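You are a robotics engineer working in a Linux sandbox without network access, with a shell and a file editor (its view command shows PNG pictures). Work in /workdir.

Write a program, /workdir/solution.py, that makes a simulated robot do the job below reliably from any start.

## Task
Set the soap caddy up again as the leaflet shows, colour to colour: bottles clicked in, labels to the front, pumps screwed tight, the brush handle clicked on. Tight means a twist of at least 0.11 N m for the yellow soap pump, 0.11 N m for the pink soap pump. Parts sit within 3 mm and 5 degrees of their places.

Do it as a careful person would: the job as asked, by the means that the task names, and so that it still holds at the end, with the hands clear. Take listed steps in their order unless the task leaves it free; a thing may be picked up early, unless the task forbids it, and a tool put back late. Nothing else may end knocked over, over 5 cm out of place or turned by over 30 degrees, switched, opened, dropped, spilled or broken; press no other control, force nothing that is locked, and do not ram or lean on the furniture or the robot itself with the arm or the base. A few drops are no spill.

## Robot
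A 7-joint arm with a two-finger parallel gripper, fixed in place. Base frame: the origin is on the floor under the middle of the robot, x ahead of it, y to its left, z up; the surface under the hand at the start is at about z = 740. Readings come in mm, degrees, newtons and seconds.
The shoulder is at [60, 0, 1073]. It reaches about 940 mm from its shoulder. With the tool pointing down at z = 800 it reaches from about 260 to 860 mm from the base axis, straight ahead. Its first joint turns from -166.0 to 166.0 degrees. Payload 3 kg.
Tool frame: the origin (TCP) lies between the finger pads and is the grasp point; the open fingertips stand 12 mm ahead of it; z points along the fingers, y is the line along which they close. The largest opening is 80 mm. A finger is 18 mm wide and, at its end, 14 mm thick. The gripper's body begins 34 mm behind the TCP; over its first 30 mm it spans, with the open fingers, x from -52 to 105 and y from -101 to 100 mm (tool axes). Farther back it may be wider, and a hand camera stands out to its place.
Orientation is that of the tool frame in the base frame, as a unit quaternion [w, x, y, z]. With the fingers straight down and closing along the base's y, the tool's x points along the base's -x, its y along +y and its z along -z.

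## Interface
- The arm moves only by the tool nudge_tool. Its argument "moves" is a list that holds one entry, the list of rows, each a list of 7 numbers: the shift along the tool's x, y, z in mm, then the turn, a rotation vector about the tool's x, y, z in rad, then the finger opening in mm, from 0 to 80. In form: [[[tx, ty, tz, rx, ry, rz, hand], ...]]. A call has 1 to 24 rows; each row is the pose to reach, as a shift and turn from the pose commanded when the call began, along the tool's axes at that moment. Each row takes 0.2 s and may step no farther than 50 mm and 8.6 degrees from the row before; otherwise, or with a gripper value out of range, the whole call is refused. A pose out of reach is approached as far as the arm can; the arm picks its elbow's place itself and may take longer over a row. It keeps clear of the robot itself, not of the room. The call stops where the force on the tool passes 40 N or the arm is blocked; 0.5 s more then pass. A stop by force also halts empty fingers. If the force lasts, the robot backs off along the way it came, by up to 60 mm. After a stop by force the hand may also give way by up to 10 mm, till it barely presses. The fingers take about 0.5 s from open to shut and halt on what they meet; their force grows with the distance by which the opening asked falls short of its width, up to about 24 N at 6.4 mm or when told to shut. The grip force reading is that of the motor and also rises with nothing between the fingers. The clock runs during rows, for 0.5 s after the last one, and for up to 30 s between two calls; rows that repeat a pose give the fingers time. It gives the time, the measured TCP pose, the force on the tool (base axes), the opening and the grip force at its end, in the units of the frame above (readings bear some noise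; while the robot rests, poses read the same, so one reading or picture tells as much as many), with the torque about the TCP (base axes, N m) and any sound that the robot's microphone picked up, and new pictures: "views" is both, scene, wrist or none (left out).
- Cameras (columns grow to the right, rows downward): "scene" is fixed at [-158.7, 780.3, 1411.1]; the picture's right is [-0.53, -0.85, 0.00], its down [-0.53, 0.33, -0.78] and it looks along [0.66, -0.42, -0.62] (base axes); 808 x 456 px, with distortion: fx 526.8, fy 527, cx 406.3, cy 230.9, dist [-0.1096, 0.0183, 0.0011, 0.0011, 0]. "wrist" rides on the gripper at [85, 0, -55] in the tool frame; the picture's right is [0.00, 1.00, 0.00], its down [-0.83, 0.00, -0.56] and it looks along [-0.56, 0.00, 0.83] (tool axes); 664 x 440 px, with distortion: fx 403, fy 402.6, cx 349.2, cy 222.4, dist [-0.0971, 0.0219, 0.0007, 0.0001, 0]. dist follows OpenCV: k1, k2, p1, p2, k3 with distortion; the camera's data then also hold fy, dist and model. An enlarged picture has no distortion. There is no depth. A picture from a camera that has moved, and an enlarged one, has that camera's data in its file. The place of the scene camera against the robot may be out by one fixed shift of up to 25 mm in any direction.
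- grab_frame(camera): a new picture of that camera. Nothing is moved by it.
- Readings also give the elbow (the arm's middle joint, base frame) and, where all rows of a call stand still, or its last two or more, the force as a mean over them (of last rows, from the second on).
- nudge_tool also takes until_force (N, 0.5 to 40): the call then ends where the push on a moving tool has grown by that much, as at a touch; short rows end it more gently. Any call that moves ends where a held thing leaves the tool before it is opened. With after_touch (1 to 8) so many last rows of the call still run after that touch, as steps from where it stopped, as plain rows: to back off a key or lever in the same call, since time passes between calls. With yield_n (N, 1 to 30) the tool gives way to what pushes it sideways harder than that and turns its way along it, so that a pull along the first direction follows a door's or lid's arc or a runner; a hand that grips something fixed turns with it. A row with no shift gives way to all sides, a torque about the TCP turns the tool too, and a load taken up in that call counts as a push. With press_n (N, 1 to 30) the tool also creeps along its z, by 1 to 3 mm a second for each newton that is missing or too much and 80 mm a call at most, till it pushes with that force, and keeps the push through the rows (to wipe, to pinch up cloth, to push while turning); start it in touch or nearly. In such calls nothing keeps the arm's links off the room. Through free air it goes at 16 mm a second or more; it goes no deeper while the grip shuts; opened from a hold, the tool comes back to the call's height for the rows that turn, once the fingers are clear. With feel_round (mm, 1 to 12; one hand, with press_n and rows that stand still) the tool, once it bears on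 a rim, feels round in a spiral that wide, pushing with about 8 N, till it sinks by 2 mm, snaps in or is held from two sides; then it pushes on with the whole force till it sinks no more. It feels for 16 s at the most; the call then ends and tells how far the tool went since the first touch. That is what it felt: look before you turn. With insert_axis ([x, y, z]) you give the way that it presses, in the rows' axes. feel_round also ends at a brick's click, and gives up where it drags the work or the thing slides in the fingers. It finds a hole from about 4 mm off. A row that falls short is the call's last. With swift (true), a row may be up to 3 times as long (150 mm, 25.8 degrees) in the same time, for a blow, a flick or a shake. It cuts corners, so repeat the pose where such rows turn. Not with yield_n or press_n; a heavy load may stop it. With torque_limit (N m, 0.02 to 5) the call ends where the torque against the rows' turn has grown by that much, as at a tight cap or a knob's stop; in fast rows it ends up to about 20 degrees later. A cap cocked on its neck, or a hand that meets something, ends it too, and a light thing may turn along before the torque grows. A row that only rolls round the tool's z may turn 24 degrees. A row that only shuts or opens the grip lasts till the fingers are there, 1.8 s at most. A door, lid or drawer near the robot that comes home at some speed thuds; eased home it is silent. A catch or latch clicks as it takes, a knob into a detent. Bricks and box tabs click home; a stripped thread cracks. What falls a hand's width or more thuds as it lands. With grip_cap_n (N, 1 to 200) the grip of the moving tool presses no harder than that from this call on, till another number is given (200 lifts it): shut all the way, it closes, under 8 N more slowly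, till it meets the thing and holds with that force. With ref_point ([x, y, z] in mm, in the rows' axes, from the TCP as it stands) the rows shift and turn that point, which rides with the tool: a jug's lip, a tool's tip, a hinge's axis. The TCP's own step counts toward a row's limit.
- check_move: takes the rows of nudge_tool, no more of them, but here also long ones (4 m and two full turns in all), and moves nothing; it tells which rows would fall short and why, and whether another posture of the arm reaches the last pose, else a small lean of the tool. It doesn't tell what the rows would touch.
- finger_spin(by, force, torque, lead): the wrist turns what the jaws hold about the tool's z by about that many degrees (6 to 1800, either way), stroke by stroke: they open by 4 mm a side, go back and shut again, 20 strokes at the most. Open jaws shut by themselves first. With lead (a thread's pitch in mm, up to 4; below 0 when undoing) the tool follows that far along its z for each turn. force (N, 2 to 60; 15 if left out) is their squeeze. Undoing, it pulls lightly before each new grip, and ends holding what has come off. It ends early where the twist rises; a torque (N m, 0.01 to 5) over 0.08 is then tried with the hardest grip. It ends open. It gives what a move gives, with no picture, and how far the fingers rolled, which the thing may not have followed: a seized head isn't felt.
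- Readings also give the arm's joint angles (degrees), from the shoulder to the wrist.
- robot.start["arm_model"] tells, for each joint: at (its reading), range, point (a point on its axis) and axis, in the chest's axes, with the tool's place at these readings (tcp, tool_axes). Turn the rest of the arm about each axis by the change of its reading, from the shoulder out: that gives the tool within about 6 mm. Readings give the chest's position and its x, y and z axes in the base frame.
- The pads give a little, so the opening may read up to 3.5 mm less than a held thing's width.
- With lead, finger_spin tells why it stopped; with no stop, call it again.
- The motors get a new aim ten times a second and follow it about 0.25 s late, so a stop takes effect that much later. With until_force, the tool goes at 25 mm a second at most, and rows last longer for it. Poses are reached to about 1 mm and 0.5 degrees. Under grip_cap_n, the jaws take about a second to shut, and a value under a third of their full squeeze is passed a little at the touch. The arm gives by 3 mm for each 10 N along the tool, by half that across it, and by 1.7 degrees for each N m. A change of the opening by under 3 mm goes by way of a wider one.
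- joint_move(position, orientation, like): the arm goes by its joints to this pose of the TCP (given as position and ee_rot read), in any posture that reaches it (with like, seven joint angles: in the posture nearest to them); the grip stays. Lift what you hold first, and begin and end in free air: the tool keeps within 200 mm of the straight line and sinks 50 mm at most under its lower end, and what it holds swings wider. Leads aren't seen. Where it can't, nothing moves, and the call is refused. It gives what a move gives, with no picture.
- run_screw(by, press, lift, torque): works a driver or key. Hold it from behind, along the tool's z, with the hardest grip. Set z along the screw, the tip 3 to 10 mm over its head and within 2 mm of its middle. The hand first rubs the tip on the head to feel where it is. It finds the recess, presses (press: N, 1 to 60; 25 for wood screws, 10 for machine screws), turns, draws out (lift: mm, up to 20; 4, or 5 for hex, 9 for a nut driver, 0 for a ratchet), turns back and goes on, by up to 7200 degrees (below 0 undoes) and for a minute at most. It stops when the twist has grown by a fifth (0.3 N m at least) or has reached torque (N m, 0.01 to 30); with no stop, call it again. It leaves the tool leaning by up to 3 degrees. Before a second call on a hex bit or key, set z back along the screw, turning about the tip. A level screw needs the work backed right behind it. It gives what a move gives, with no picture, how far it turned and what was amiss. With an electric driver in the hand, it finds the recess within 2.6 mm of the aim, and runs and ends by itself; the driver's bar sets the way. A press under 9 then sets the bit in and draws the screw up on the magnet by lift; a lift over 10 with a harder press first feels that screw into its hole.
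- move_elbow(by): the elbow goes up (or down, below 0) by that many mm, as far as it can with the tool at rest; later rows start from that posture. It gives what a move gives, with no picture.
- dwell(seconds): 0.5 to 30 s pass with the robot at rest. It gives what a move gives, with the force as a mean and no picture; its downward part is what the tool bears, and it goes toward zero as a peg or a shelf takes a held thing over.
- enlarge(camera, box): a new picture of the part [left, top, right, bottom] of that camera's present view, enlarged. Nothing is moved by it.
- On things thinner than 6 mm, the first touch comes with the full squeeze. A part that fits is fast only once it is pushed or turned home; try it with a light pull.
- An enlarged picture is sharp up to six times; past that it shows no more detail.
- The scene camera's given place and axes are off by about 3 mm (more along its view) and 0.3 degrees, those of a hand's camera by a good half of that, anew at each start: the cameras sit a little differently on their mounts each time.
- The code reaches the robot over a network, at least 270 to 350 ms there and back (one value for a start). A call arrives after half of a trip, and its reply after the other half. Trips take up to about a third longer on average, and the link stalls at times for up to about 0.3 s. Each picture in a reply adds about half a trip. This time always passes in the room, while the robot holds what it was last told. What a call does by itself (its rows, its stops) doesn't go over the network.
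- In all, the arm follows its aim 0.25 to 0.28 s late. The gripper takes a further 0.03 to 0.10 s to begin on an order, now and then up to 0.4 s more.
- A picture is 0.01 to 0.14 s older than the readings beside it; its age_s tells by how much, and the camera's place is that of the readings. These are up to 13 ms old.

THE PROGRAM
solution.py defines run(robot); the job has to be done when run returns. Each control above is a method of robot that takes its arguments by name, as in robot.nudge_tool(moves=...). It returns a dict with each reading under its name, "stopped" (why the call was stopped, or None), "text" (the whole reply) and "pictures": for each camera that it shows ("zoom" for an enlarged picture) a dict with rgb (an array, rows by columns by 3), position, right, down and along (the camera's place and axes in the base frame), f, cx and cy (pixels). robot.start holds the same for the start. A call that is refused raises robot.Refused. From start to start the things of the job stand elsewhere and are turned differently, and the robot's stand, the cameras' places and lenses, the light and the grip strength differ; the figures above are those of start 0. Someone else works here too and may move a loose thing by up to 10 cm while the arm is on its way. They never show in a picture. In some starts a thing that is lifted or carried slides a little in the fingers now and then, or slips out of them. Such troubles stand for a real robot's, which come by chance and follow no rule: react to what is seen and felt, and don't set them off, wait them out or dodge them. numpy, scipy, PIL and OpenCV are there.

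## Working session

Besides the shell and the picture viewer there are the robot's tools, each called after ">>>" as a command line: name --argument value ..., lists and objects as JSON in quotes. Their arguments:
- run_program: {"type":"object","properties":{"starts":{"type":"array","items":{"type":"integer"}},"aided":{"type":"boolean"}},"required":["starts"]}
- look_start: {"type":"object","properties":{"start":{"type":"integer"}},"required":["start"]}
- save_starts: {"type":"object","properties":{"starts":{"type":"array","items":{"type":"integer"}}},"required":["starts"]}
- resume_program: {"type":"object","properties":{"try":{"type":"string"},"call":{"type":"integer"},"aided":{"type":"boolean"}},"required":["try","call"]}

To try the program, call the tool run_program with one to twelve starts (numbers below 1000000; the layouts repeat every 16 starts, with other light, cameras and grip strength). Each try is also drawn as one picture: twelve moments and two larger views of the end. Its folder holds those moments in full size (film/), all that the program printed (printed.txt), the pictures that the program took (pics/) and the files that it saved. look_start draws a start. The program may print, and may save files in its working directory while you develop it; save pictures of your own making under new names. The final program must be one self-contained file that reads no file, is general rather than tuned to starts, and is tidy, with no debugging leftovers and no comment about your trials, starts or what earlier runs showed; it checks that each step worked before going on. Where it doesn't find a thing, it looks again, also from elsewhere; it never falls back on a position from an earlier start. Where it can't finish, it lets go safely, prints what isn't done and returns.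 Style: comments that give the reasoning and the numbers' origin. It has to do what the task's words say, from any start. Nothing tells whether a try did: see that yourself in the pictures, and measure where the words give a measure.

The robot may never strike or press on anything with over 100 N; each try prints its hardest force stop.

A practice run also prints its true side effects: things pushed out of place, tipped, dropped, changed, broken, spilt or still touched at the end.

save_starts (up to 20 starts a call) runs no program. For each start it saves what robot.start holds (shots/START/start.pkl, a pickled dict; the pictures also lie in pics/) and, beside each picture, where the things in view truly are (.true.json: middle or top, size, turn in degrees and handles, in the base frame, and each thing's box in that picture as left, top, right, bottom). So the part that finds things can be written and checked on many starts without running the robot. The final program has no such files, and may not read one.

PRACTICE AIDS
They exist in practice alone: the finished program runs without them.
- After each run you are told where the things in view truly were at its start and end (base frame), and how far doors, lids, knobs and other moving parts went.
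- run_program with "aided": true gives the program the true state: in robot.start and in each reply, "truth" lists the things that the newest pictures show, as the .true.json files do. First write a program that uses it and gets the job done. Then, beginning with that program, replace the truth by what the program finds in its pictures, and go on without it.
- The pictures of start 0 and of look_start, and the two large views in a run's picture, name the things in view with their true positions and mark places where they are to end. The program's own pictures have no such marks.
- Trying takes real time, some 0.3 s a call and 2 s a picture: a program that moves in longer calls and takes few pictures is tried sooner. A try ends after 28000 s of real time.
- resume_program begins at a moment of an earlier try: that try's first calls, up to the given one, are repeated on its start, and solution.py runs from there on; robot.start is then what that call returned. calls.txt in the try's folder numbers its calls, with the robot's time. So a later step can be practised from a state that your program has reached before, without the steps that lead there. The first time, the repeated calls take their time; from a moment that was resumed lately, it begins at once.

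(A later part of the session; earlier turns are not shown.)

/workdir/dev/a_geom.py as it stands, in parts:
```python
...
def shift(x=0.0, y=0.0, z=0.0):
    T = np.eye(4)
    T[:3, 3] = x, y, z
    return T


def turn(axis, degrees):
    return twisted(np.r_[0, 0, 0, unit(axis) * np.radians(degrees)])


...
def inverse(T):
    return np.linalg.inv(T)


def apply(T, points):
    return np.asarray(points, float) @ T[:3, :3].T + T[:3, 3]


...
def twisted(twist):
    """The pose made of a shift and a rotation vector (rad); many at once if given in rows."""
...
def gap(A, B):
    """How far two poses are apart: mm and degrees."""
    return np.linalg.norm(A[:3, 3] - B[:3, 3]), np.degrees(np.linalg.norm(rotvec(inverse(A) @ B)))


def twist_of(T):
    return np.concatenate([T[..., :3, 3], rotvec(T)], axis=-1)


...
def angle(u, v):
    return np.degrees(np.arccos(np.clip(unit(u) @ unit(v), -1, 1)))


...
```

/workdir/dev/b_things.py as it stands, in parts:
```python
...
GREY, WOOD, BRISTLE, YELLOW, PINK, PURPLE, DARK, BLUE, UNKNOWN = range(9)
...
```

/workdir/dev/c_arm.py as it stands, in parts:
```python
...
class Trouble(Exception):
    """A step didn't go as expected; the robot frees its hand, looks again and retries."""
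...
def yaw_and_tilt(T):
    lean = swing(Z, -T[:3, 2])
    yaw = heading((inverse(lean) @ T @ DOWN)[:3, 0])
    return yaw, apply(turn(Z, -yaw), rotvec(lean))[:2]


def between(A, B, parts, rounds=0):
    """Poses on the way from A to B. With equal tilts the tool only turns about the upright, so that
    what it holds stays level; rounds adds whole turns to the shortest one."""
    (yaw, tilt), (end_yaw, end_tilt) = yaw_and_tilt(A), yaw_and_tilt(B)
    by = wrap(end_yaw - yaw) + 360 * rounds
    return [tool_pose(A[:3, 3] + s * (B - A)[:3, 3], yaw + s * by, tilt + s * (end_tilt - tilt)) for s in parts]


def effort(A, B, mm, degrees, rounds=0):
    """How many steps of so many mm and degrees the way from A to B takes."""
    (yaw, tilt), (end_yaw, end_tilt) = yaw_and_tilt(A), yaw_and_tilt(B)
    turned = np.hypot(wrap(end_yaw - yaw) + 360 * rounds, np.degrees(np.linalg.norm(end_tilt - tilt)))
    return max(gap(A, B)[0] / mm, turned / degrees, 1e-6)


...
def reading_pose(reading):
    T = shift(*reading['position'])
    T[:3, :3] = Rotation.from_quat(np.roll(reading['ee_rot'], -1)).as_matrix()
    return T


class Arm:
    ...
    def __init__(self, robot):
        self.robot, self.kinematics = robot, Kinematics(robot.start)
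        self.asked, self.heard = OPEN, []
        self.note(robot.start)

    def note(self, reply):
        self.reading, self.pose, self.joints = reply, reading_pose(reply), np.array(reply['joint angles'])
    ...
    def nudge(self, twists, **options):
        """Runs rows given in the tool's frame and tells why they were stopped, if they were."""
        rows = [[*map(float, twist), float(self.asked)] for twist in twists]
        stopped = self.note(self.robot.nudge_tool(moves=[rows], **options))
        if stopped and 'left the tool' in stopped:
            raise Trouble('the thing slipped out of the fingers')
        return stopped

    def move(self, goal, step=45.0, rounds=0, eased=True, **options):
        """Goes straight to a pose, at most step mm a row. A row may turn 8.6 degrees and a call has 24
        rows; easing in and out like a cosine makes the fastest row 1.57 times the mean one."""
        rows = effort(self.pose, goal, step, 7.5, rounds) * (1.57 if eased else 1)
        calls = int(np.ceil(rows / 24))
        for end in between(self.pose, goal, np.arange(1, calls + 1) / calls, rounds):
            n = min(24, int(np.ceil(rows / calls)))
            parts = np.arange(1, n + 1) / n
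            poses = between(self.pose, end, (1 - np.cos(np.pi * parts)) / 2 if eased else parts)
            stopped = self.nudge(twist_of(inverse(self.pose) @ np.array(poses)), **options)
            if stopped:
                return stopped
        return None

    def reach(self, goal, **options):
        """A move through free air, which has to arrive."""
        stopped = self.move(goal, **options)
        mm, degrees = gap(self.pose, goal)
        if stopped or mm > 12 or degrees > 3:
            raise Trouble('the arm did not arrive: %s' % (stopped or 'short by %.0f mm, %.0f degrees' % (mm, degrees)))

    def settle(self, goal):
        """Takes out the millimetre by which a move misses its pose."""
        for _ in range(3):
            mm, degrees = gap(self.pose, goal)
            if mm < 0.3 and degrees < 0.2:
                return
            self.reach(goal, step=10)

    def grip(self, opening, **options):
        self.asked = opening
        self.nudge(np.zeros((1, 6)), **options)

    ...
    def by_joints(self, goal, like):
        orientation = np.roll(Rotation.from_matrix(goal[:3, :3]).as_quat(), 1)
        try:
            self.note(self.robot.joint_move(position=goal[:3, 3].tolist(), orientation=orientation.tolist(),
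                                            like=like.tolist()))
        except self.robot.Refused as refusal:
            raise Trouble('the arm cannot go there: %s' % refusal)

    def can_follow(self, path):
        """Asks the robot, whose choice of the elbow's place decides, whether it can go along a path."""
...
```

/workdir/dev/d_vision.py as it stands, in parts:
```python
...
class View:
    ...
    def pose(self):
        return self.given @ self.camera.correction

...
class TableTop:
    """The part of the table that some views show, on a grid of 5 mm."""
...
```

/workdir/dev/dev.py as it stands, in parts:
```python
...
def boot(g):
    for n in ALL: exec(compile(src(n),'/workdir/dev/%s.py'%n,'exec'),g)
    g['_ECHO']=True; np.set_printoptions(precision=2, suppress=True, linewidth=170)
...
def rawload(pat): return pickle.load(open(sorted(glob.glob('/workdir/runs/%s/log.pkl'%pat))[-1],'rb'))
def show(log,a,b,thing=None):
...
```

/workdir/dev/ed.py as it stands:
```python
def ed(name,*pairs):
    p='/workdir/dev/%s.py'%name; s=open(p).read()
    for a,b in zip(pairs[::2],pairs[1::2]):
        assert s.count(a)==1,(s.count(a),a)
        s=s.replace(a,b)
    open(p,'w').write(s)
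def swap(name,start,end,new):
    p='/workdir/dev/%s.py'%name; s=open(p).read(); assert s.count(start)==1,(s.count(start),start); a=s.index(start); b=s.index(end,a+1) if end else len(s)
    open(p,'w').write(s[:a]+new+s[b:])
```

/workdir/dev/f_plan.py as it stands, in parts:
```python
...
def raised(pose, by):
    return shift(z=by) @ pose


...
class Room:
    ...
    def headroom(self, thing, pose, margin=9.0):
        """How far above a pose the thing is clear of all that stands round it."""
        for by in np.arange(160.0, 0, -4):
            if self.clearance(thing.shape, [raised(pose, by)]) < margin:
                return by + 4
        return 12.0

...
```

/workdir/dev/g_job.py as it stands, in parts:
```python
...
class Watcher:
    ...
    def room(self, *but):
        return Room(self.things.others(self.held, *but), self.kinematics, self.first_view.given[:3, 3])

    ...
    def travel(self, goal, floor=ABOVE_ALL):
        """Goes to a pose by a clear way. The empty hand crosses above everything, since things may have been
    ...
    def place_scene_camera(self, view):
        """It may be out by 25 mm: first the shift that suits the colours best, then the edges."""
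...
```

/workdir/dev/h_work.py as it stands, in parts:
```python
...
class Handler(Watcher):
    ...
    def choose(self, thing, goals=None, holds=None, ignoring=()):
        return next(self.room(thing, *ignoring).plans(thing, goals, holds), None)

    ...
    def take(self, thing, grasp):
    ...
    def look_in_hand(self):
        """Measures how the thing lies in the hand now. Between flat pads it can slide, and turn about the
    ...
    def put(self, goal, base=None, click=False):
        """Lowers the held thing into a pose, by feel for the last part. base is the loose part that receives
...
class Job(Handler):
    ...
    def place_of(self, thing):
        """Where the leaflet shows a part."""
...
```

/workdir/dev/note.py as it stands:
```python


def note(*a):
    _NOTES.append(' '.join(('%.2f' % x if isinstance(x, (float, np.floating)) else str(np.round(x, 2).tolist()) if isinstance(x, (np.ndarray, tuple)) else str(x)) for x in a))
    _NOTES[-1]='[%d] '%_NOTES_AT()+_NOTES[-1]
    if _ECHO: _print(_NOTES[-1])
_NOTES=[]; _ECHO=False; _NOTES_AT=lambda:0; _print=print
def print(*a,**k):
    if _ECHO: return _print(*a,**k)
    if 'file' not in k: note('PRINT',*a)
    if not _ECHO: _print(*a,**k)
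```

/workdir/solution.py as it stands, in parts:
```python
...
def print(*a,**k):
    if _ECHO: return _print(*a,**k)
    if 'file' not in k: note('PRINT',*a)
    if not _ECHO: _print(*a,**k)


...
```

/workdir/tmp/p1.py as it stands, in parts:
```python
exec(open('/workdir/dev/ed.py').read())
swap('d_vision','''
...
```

```bash
cd /workdir/dev; export OMP_NUM_THREADS=1 OPENBLAS_NUM_THREADS=1
cat > ../tmp/t11.py <<'EOF'
exec(open('/workdir/dev/dev.py').read()); boot(globals())
log=rawload('025*')
show(log,298,304,'yellow bottle'); show(log,316,320); show(log,329,333); show(log,402,406,'yellow pump');  show(log,426,430,'yellow pump')
EOF
python ../tmp/t11.py
cat > x1.py <<'EOF'
def run(robot):
    S={'r':robot.start}
    def N(rows,**k):
        t0=S['r']['t']; r=S['r']=robot.nudge_tool(moves=[[[*map(float,x),0,0,0,0] for x in rows]],**k); return r,r['t']-t0
    def to(p,n=4):
        T=reading_pose(S['r']); d=apply(inverse(T),p); N([d*(i+1)/n for i in range(n)])
    P=np.array([656.7,444.6,870.0])
    for off,opt in (((0,0),dict(press_n=10,yield_n=2)),((3,0),dict(press_n=10,yield_n=2)),((0,3),dict(press_n=10,yield_n=2)),((2,-3),dict(press_n=4,yield_n=1)),((-3,0),dict(press_n=10)),((0,-3),dict(press_n=10,feel_round=4)),((6,0),dict(press_n=10,feel_round=7))):
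        to(P+[*off,0],8); r,dt=N([[0,0,0]]*12,**opt)
        print(off,opt,'%.1fs'%dt,r['position'],'yaw %.1f lean %.1f'%(yaw_and_tilt(reading_pose(r))[0],angle(reading_pose(r)[:3,2],-Z)),r.get('mean force'),r['force'],r['text'].split('1.0]]')[-1].replace('\n',' | ')[:260])
        r,dt=N([[0,0,-0.5]]*3); print('   then',r['position'],r['mean force'],re.findall('heard.*',r['text']))
        r,dt=N([[0,0,-4*i] for i in range(1,9)]); print('   up',r['position'],r['grip_width'],re.findall('heard.*',r['text']),r['stopped'])
EOF
cat a_geom.py b_things.py c_arm.py x1.py > ../solution.py
```

```text
298 nudge 3x[-1.3,1.1,49.7,-0.0,0.1,-0.3] g0  t477.9 p[655.9,444.9,871.4] y35.2 f[-0.2,-0.6,-2.2] tq0.02 w53.9
299 grab_ wrist true [655.0,444.0,844.0] yaw -145.0 tilt 2 inhand 
300 nudge 1x[0.4,-0.1,-1.2,0.8,-1.8,-0.4] g0  t479.8 p[655.8,444.3,872.5] y35.7 f[0.1,-1.3,-3.1] tq-0.03 w53.9
301 nudge 1x[-0.1,0.3,-0.1,0.2,-0.3,0.1] g0  t480.8 p[655.9,444.5,873.0] y35.7 f[-0.3,0.1,-2.6] tq-0.04 w53.9
302 nudge 1x[0.1,0.2,0.4,0.1,-0.2,0.1] g0  t481.8 p[656.0,444.5,873.3] y35.7 f[0.1,-0.3,-2.3] tq0.01 w53.9
303 nudge 1x[0.2,0.3,0.7,-0.3,-0.1,0.1] g0  t483.0 p[655.2,445.3,871.2] y35.3 f[-0.7,0.0,-2.1] tq-0.02 w53.9
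304 nudge 4x[0.2,-0.7,16.6,-0.1,0.5,-0.3] g0 {'until_': 4} t484.9 p[655.9,445.2,857.8] y35.7 f[1.2,0.6,-1.9] tq-0.07 w53.9 STOP stopped in row 4: the force on the tool changed by as much as was aske
316 nudge 12x[-0.1,-0.5,17.3,-0.1,-0.2,0.0] g0 {'until_': 3} t499.5 p[655.7,444.5,846.4] y35.6 f[1.2,0.1,-2.9] tq-0.01 w53.9 STOP stopped in row 8: the force on the tool changed by as much as was aske
317 dwell t500.8 p[655.7,444.7,846.7] y35.6 f[1.05,0.65,-3.08] tq-0.01 w53.9
318 nudge 3x[-0.0,0.0,0.7,0.0,0.0,0.0] g0  t502.3 p[655.7,444.7,846.7] y35.6 f[0.75,0.63,-3.36] tq-0.03 w53.9
319 nudge 3x[-0.0,0.0,0.7,0.0,0.0,0.0] g0  t503.8 p[655.6,444.6,846.0] y35.6 f[0.45,0.58,-2.56] tq-0.02 w53.9
320 nudge 3x[-0.0,0.0,0.7,0.0,0.0,0.0] g0  t505.2 p[655.6,444.5,846.0] y35.6 f[0.06,0.0,-2.96] tq-0.01 w53.9
329 nudge 3x[-0.0,0.0,0.7,0.0,0.0,0.0] g0  t518.1 p[655.8,444.5,839.2] y35.6 f[1.06,0.89,-2.13] tq0.06 w53.9
330 nudge 3x[-0.0,0.0,0.7,0.0,0.0,0.0] g0  t519.5 p[656.0,444.2,839.0] y35.6 f[0.77,0.67,-0.63] tq-0.04 w53.9
331 nudge 3x[-0.0,0.0,0.7,0.0,0.0,0.0] g0  t520.9 p[656.1,444.4,838.8] y35.6 f[-0.01,0.34,1.4] tq-0.01 w53.9
332 nudge 3x[-0.0,0.0,0.7,0.0,0.0,0.0] g0  t522.3 p[656.1,444.4,838.8] y35.6 f[0.32,0.27,1.97] tq0.01 w53.9
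333 nudge 3x[-0.0,0.0,0.7,0.0,0.0,0.0] g0  t523.8 p[657.0,444.9,838.0] y35.6 f[3.46,2.07,1.01] tq0.05 w53.9 H:snap
402 nudge 15x[-0.8,-0.6,73.1,-0.0,0.1,0.1] g0 {'until_': 4} t635.2 p[656.2,444.4,895.1] y171.1 f[0.5,-1.4,-0.5] tq0.04 w32.0
403 nudge 1x[0.3,-0.7,0.8,0.2,-0.2,0.1] g0  t636.2 p[657.7,445.0,894.0] y170.5 f[0.5,0.0,0.2] tq0.01 w32.0
404 nudge 1x[-1.1,0.1,-0.3,-0.0,0.1,-0.5] g0  t637.3 p[656.6,445.8,893.8] y171.1 f[-0.1,1.0,-0.5] tq-0.02 w32.0
405 nudge 1x[0.2,0.7,-0.5,0.3,-0.2,0.1] g0  t638.3 p[656.3,444.4,894.6] y171.1 f[0.0,-0.1,0.2] tq-0.01 w32.0
406 nudge 11x[0.0,-0.6,16.3,-0.4,0.1,0.1] g0 {'until_': 3} t641.1 p[656.6,445.4,883.8] y171.1 f[0.7,-0.4,-0.7] tq-0.01 w32.0 STOP stopped in row 10: the force on the tool changed by as much as was ask
426 nudge 1x[-0.8,-0.2,-0.5,-0.3,-0.0,-0.1] g0  t675.5 p[656.6,445.2,893.5] y171.1 f[0.2,0.0,-0.4] tq0.02 w32.0
427 nudge 1x[0.1,0.3,-0.9,0.0,0.0,-0.0] g0  t676.6 p[656.7,444.9,894.7] y171.1 f[0.6,-0.3,-0.7] tq0.00 w32.0
428 nudge 11x[-0.2,-0.1,16.3,0.0,0.0,-0.0] g0 {'until_': 3} t679.6 p[656.6,445.3,880.0] y171.1 f[-0.3,-0.4,2.2] tq0.04 w32.0 H:pop
429 nudge 1x[0.0,0.0,0.0,0.0,0.0,0.0] g46  t680.8 p[656.2,445.5,878.7] y171.1 f[-0.12,-0.18,0.74] tq0.02 w46.4
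430 nudge 8x[0.0,0.0,-49.5,0.0,-0.0,-0.0] g46  t683.3 p[655.5,445.6,928.4] y171.1 f[-0.6,0.3,0.3] tq0.02 w46.4
```

>>> resume_program --try "025_start0" --call 298

```text
start 0: the program ran to its end; ended at 566 s after 28 calls; force stops 1, the hardest at 53 N; side effects: none; picture: runs/026_start0/film.png
truly, at the start (base frame, mm): soap caddy middle [565.0, 379.0, 760.0], turned -144.0 degrees; sponge rack middle [469.0, 534.0, 763.0], turned 162.0 degrees; scouring sponge middle [546.0, 200.0, 768.0], turned -149.0 degrees; brush head middle [332.0, 747.0, 763.0], turned -2.0 degrees; dish soap bottle middle [336.0, 571.0, 796.0], turned 39.0 degrees; yellow soap pump middle [734.0, 341.0, 811.0], turned -70.0 degrees; hand soap bottle middle [405.0, 610.0, 796.0], turned 44.0 degrees; pink soap pump middle [752.0, 289.0, 811.0], turned -70.0 degrees; brush handle middle [781.0, 241.0, 806.0], turned -70.0 degrees; drying stand middle [762.0, 293.0, 781.0], turned -70.0 degrees
truly, at the end (base frame, mm): soap caddy middle [377.0, 605.0, 872.0], turned -139.0 degrees; sponge rack middle [396.0, 623.0, 893.0], turned -139.0 degrees; scouring sponge middle [404.0, 628.0, 901.0], turned -139.0 degrees; brush head middle [281.0, 789.0, 763.0], turned -2.0 degrees; dish soap bottle middle [336.0, 571.0, 796.0], turned 39.0 degrees; yellow soap pump middle [734.0, 341.0, 811.0], turned -70.0 degrees; hand soap bottle middle [406.0, 610.0, 796.0], turned 45.0 degrees; pink soap pump middle [752.0, 289.0, 811.0], turned -70.0 degrees; brush handle middle [781.0, 241.0, 806.0], turned -70.0 degrees; drying stand middle [762.0, 293.0, 781.0], turned -70.0 degrees; leaflet middle [753.0, 659.0, 873.0], turned -44.0 degrees
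(0, 0) {'press_n': 10, 'yield_n': 2} 3.2s [654.5, 444.7, 820.3] yaw 35.5 lean 2.1 [0.23, 0.05, -0.05] [-0.2, 0.7, 0.8]  | stops so far: 1, the hardest at 53 N
   then [654.6, 444.6, 820.2] [-0.1, -0.23, 0.01] []
   up [656.3, 444.5, 852.2] 0.1 [] None
(3, 0) {'press_n': 10, 'yield_n': 2} 3.2s [656.4, 445.8, 820.0] yaw 35.5 lean 2.1 [0.29, 0.12, 0.07] [-0.5, -0.4, -0.4]  | stops so far: 1, the hardest at 53 N
   then [656.5, 445.8, 820.4] [-0.13, -0.18, -0.04] []
   up [656.7, 445.7, 852.6] 0.1 [] None
(0, 3) {'press_n': 10, 'yield_n': 2} 3.2s [655.9, 445.3, 818.8] yaw 35.5 lean 2.1 [0.09, -0.01, -0.07] [-0.1, 0.9, -0.4]  | stops so far: 1, the hardest at 53 N
   then [656.0, 445.2, 819.1] [-0.22, -0.06, 0.08] []
   up [657.4, 445.6, 851.8] 0.1 [] None
(2, -3) {'press_n': 4, 'yield_n': 1} 3.2s [658.5, 442.1, 850.0] yaw 35.5 lean 2.1 [0.07, -0.03, 0.02] [-0.4, 0.2, 0.3]  | stops so far: 1, the hardest at 53 N
   then [658.6, 442.0, 850.0] [-0.21, 0.07, 0.01] []
   up [660.0, 441.8, 882.5] 0.1 [] None
(-3, 0) {'press_n': 10} 3.2s [651.1, 444.6, 820.4] yaw 35.5 lean 2.1 [0.21, 0.14, -0.1] [-0.1, -0.4, -0.6]  | stops so far: 1, the hardest at 53 N
   then [651.1, 444.7, 821.2] [0.02, 0.02, 0.26] []
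   up [652.0, 444.9, 852.8] 0.1 [] None
(0, -3) {'press_n': 10, 'feel_round': 4} 12.8s [654.3, 440.9, 790.1] yaw 35.5 lean 2.1 [0.09, 0.07, 0.05] [0.4, -0.4, 0.5]  | stops so far: 1, the hardest at 53 N
   then [654.3, 440.9, 790.1] [0.16, -0.07, 0.04] []
   up [655.4, 441.1, 821.6] 0.1 [] None
(6, 0) {'press_n': 10, 'feel_round': 7} 12.8s [660.1, 443.8, 789.9] yaw 35.5 lean 2.1 [0.1, 0.02, 0.03] [-0.2, -1.2, 0.0]  | stops so far: 1, the hardest at 53 N
   then [660.1, 443.8, 789.9] [0.27, 0.34, 0.03] []
   up [661.7, 444.4, 822.5] 0.1 [] None
```

View /workdir/runs/026_start0/film.png

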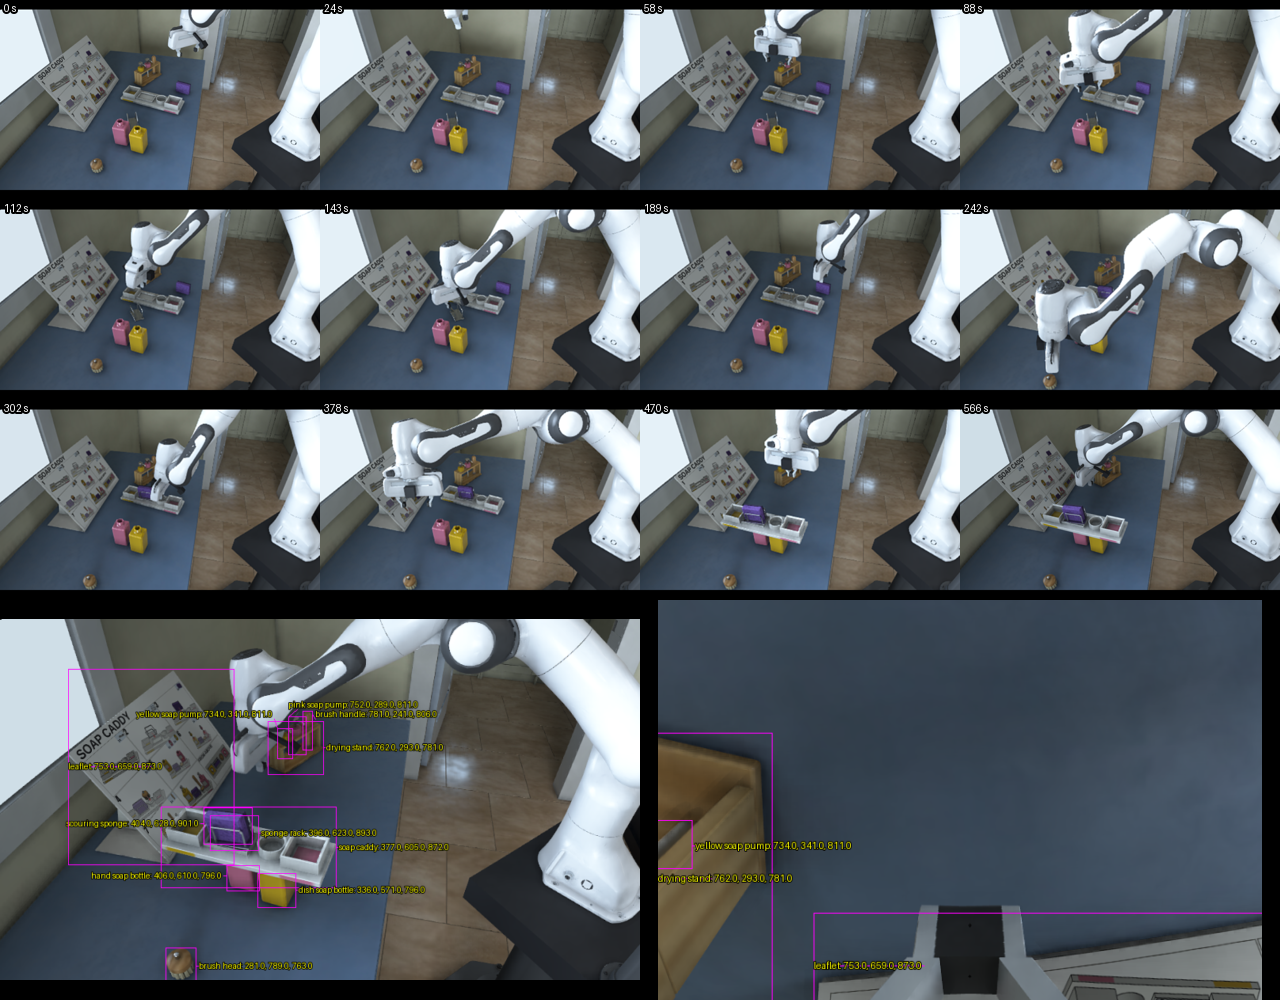

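```bash
cd /workdir/runs; head -5 026*/calls.txt | cut -c1-200; wc -l 026*/calls.txt 025*/calls.txt; sed -n '58,64p;296,302p' 025*/calls.txt | cut -c1-150; ls 026*
```

```text
1 3.5 s check_move
2 5.7 s nudge_tool
3 7.6 s nudge_tool
4 8.6 s nudge_tool
5 8.9 s grab_frame
  326 026_start0/calls.txt
 1174 025_start0/calls.txt
 1500 total
58 106.4 s nudge_tool
59 106.7 s grab_frame
60 107.5 s check_move
61 108.7 s nudge_tool
62 111.6 s nudge_tool
63 113.9 s nudge_tool
64 115.9 s nudge_tool
296 473.3 s nudge_tool
297 476.5 s nudge_tool
298 477.9 s nudge_tool
299 478.2 s grab_frame
300 479.8 s nudge_tool
301 480.8 s nudge_tool
302 481.8 s nudge_tool
calls.txt
film
film.png
printed.txt
solution.py
```

```bash
cd /workdir/dev; export OMP_NUM_THREADS=1 OPENBLAS_NUM_THREADS=1
cat > ../tmp/p2.py <<'EOF'
exec(open('/workdir/dev/ed.py').read())
ed('c_arm','''        self.note(robot.start)
''','''        self.note(robot.start)
        self.aim = self.pose                   # the pose last commanded, from which the rows count
''','''        stopped = self.note(self.robot.nudge_tool(moves=[rows], **options))
''','''        stopped = self.note(self.robot.nudge_tool(moves=[rows], **options))
        # Each move misses its aim afresh by about a millimetre, so one reading only corrects the aim in part.
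        aim = self.aim @ twisted(twists[-1])
        lost = stopped or 'press_n' in options or max(gap(aim, self.pose)) > 4
        self.aim = self.pose if lost else aim @ twisted(0.3 * twist_of(inverse(aim) @ self.pose))
''','''        rows = effort(self.pose, goal, step, 7.5, rounds) * (1.57 if eased else 1)''','''        rows = effort(self.aim, goal, step, 7.5, rounds) * (1.57 if eased else 1)''',
'for end in between(self.pose, goal,','for end in between(self.aim, goal,','poses = between(self.pose, end,','poses = between(self.aim, end,',
'self.nudge(twist_of(inverse(self.pose) @ np.array(poses)), **options)','self.nudge(twist_of(inverse(self.aim) @ np.array(poses)), **options)',
'''            raise Trouble('the arm cannot go there: %s' % refusal)
''','''            raise Trouble('the arm cannot go there: %s' % refusal)
        self.aim = self.pose
''')
swap('c_arm','    def settle(self, goal):','    def grip(','''    def settle(self, goal):
        """Goes there once more if the arm has missed a pose by more than usual."""
        if max(gap(self.pose, goal)) > 1.6:
            self.reach(goal, step=10)

''')
EOF
python ../tmp/p2.py
cat > devjob.py <<'EOF'


_NAMES={'soap caddy':'caddy','sponge rack':'rack','scouring sponge':'sponge','dish soap bottle':'yellow bottle','hand soap bottle':'pink bottle','yellow soap pump':'yellow pump','pink soap pump':'pink pump'}
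def aided_job(robot):
    J=Job(robot); tr={_NAMES.get(t['name'],t['name']):t for t in robot.start['truth']}
    for th in J.things.all[1:]:
        if th.name in tr:
            q=tr[th.name]; R=turn(Z,q['yaw']); m=np.array([0,-10,-11]) if 'pump' in th.name else th.shape.middle
            th.pose=shift(*(q['centre']-apply(R,m)))@R; th.pose[2,3]=th.height; th.way_known=True
    J.table=TableTop([J.first_view]); J.place_scene_camera(J.first_view); return J
def true(robot,name):
    return [(t['centre'],t['yaw'],t['tilt']) for t in robot.grab_frame(camera='scene')['truth'] if _NAMES.get(t['name'],t['name'])==name]
EOF
cat > x2.py <<'EOF'
def run(robot):
    J=aided_job(robot); T=J.things; arm=J.arm
    def trial(th,goal,up,cases):
        J.travel(raised(goal,J.room().headroom(th,goal))@inverse(J.in_hand)); J.look_in_hand(); tool=goal@inverse(J.in_hand)
        for off,opt in cases:
            arm.reach(shift(*off,up)@tool,step=8); t0=arm.reading['t']; arm.heard=[]; p0=arm.pose
            arm.nudge(np.zeros((opt.pop('n',16),6)),insert_axis=(-arm.pose[2,:3]).tolist(),**opt); r=arm.reading
            print(off,opt,'%.1fs'%(r['t']-t0),'from',(p0-tool)[:3,3].round(1),'to',(arm.pose-tool)[:3,3].round(1),'turned %.1f'%gap(arm.pose,tool)[1],r.get('mean force'),arm.heard,r['text'].split('1.0]]')[-1].replace('\n',' | ')[:200])
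            arm.reach(raised(arm.pose,up+2),step=4); print('    up',arm.heard,arm.reading['force'],arm.width)
            J.look_in_hand(); tool=goal@inverse(J.in_hand)
    b=T.bottles[YELLOW]; p=J.choose(b,[J.place_of(b)]); J.take(b,p.grasp)
    trial(b,p.goal,30,[((0,0),dict(press_n=10,yield_n=2)),((3,0),dict(press_n=10,yield_n=2)),((0,3),dict(press_n=10,yield_n=2)),((2,-3),dict(press_n=6,yield_n=1,n=24)),((-2.5,0),dict(press_n=10)),((0,-3),dict(press_n=10,feel_round=4))])
    J.put(p.goal,click=True)
    u=T.pumps[YELLOW]; g=raised(J.place_of(u),8)@turn(Z,180); p=J.choose(u,[g]); J.take(u,p.grasp)
    trial(u,p.goal,12,[((2,0),dict(press_n=4,yield_n=1)),((0,-2),dict(press_n=4,yield_n=1)),((-2,0),dict(press_n=4)),((0,2),dict(press_n=5,feel_round=3)),((-3,-1),dict(press_n=5,feel_round=4))])
EOF
cat > buildx.sh <<'EOF'
cd /workdir/dev; cat a_geom.py b_things.py c_arm.py d_vision.py e_thing.py f_plan.py g_job.py h_work.py devjob.py $1 note.py rec.py > ../solution.py; python -m pyflakes ../solution.py 2>/dev/null; python -c "compile(open('../solution.py').read(),'s','exec')"
EOF
bash buildx.sh x2.py
```

```text
(no output)
```

>>> run_program --starts '[0]' --aided true

```text
start 0: the program ran to its end; ended at 133 s after 69 calls; force stops 0; side effects: ss dish is still touched; picture: runs/027_start0/film.png
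truly, at the start (base frame, mm): soap caddy middle [565.0, 379.0, 760.0], turned -144.0 degrees; sponge rack middle [469.0, 534.0, 763.0], turned 162.0 degrees; scouring sponge middle [546.0, 200.0, 768.0], turned -149.0 degrees; brush head middle [332.0, 747.0, 763.0], turned -2.0 degrees; dish soap bottle middle [336.0, 571.0, 796.0], turned 39.0 degrees; yellow soap pump middle [734.0, 341.0, 811.0], turned -70.0 degrees; hand soap bottle middle [405.0, 610.0, 796.0], turned 44.0 degrees; pink soap pump middle [752.0, 289.0, 811.0], turned -70.0 degrees; brush handle middle [781.0, 241.0, 806.0], turned -70.0 degrees; drying stand middle [762.0, 293.0, 781.0], turned -70.0 degrees
truly, at the end (base frame, mm): soap caddy middle [561.0, 379.0, 760.0], turned -144.0 degrees; sponge rack middle [469.0, 534.0, 763.0], turned 162.0 degrees; scouring sponge middle [546.0, 200.0, 768.0], turned -149.0 degrees; brush head middle [332.0, 747.0, 763.0], turned -2.0 degrees; dish soap bottle middle [656.0, 445.0, 843.0], turned -144.0 degrees; yellow soap pump middle [734.0, 341.0, 811.0], turned -70.0 degrees; hand soap bottle middle [405.0, 610.0, 796.0], turned 44.0 degrees; pink soap pump middle [752.0, 289.0, 811.0], turned -70.0 degrees; brush handle middle [781.0, 241.0, 806.0], turned -70.0 degrees; drying stand middle [762.0, 293.0, 781.0], turned -70.0 degrees; leaflet middle [753.0, 659.0, 873.0], turned -44.0 degrees
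(0, 0) {'press_n': 10, 'yield_n': 2} 4.0s from [-0.9  0.5 30.6] to [ 2.   0.1 -2. ] turned 0.3 [1.71, -0.62, 1.78] ['snap']  | heard: snap
    up ['snap', 'pop'] [0.2, 0.5, -2.4] 54.2
(3, 0) {'press_n': 10, 'yield_n': 2} 4.0s from [ 3.4  0.6 29.6] to [ 1.  -0.2 -1.2] turned 0.5 [-1.96, -0.55, 2.09] ['snap']  | heard: snap
    up ['snap', 'pop'] [-0.5, 0.0, -3.2] 53.9
(0, 3) {'press_n': 10, 'yield_n': 2} 4.0s from [-0.1  3.9 29.3] to [-0.4  0.6  1.6] turned 1.4 [0.22, -2.38, 2.23] [] 
    up [] [0.2, 0.2, -3.5] 53.9
(2, -3) {'press_n': 6, 'yield_n': 1} 5.7s from [ 1.  -1.7 30.4] to [ 1.  -1.  -0.9] turned 0.4 [-0.51, 0.36, 0.3] ['snap']  | heard: snap
    up ['snap', 'pop'] [0.4, -0.4, -2.0] 53.6
(-2.5, 0) {'press_n': 10} 4.1s from [-3.  -0.  28.4] to [-1.3 -0.6 -1. ] turned 0.3 [1.55, -3.02, 1.61] ['snap']  | heard: snap
    up ['snap', 'pop'] [-1.6, 0.1, -2.3] 54.2
(0, -3) {'press_n': 10, 'feel_round': 4} 4.3s from [-0.1 -2.6 31.4] to [-2.5  1.3 -1.2] turned 0.6 [-1.31, 1.1, 0.65] ['snap']  | heard: snap | stopped in row 16: it sank and bears again, or is held from two sides; the commanded pose is now the measured one
    up ['snap', 'pop'] [-0.2, -0.4, -2.3] 54.2
Traceback (most recent call last):
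  File "solution.py", line 1847, in run
    try: _run(r)
         ~~~~^^^
  File "solution.py", line 1811, in run
    J.put(p.goal,click=True)
    ~~~~~^^^^^^^^^^^^^^^^^^^
  File "solution.py", line 1516, in put
    raise Trouble('the %s does not go into its place' % thing.name)
<run_path>.Trouble: the yellow bottle does not go into its place
calls 69 cpu 10
```

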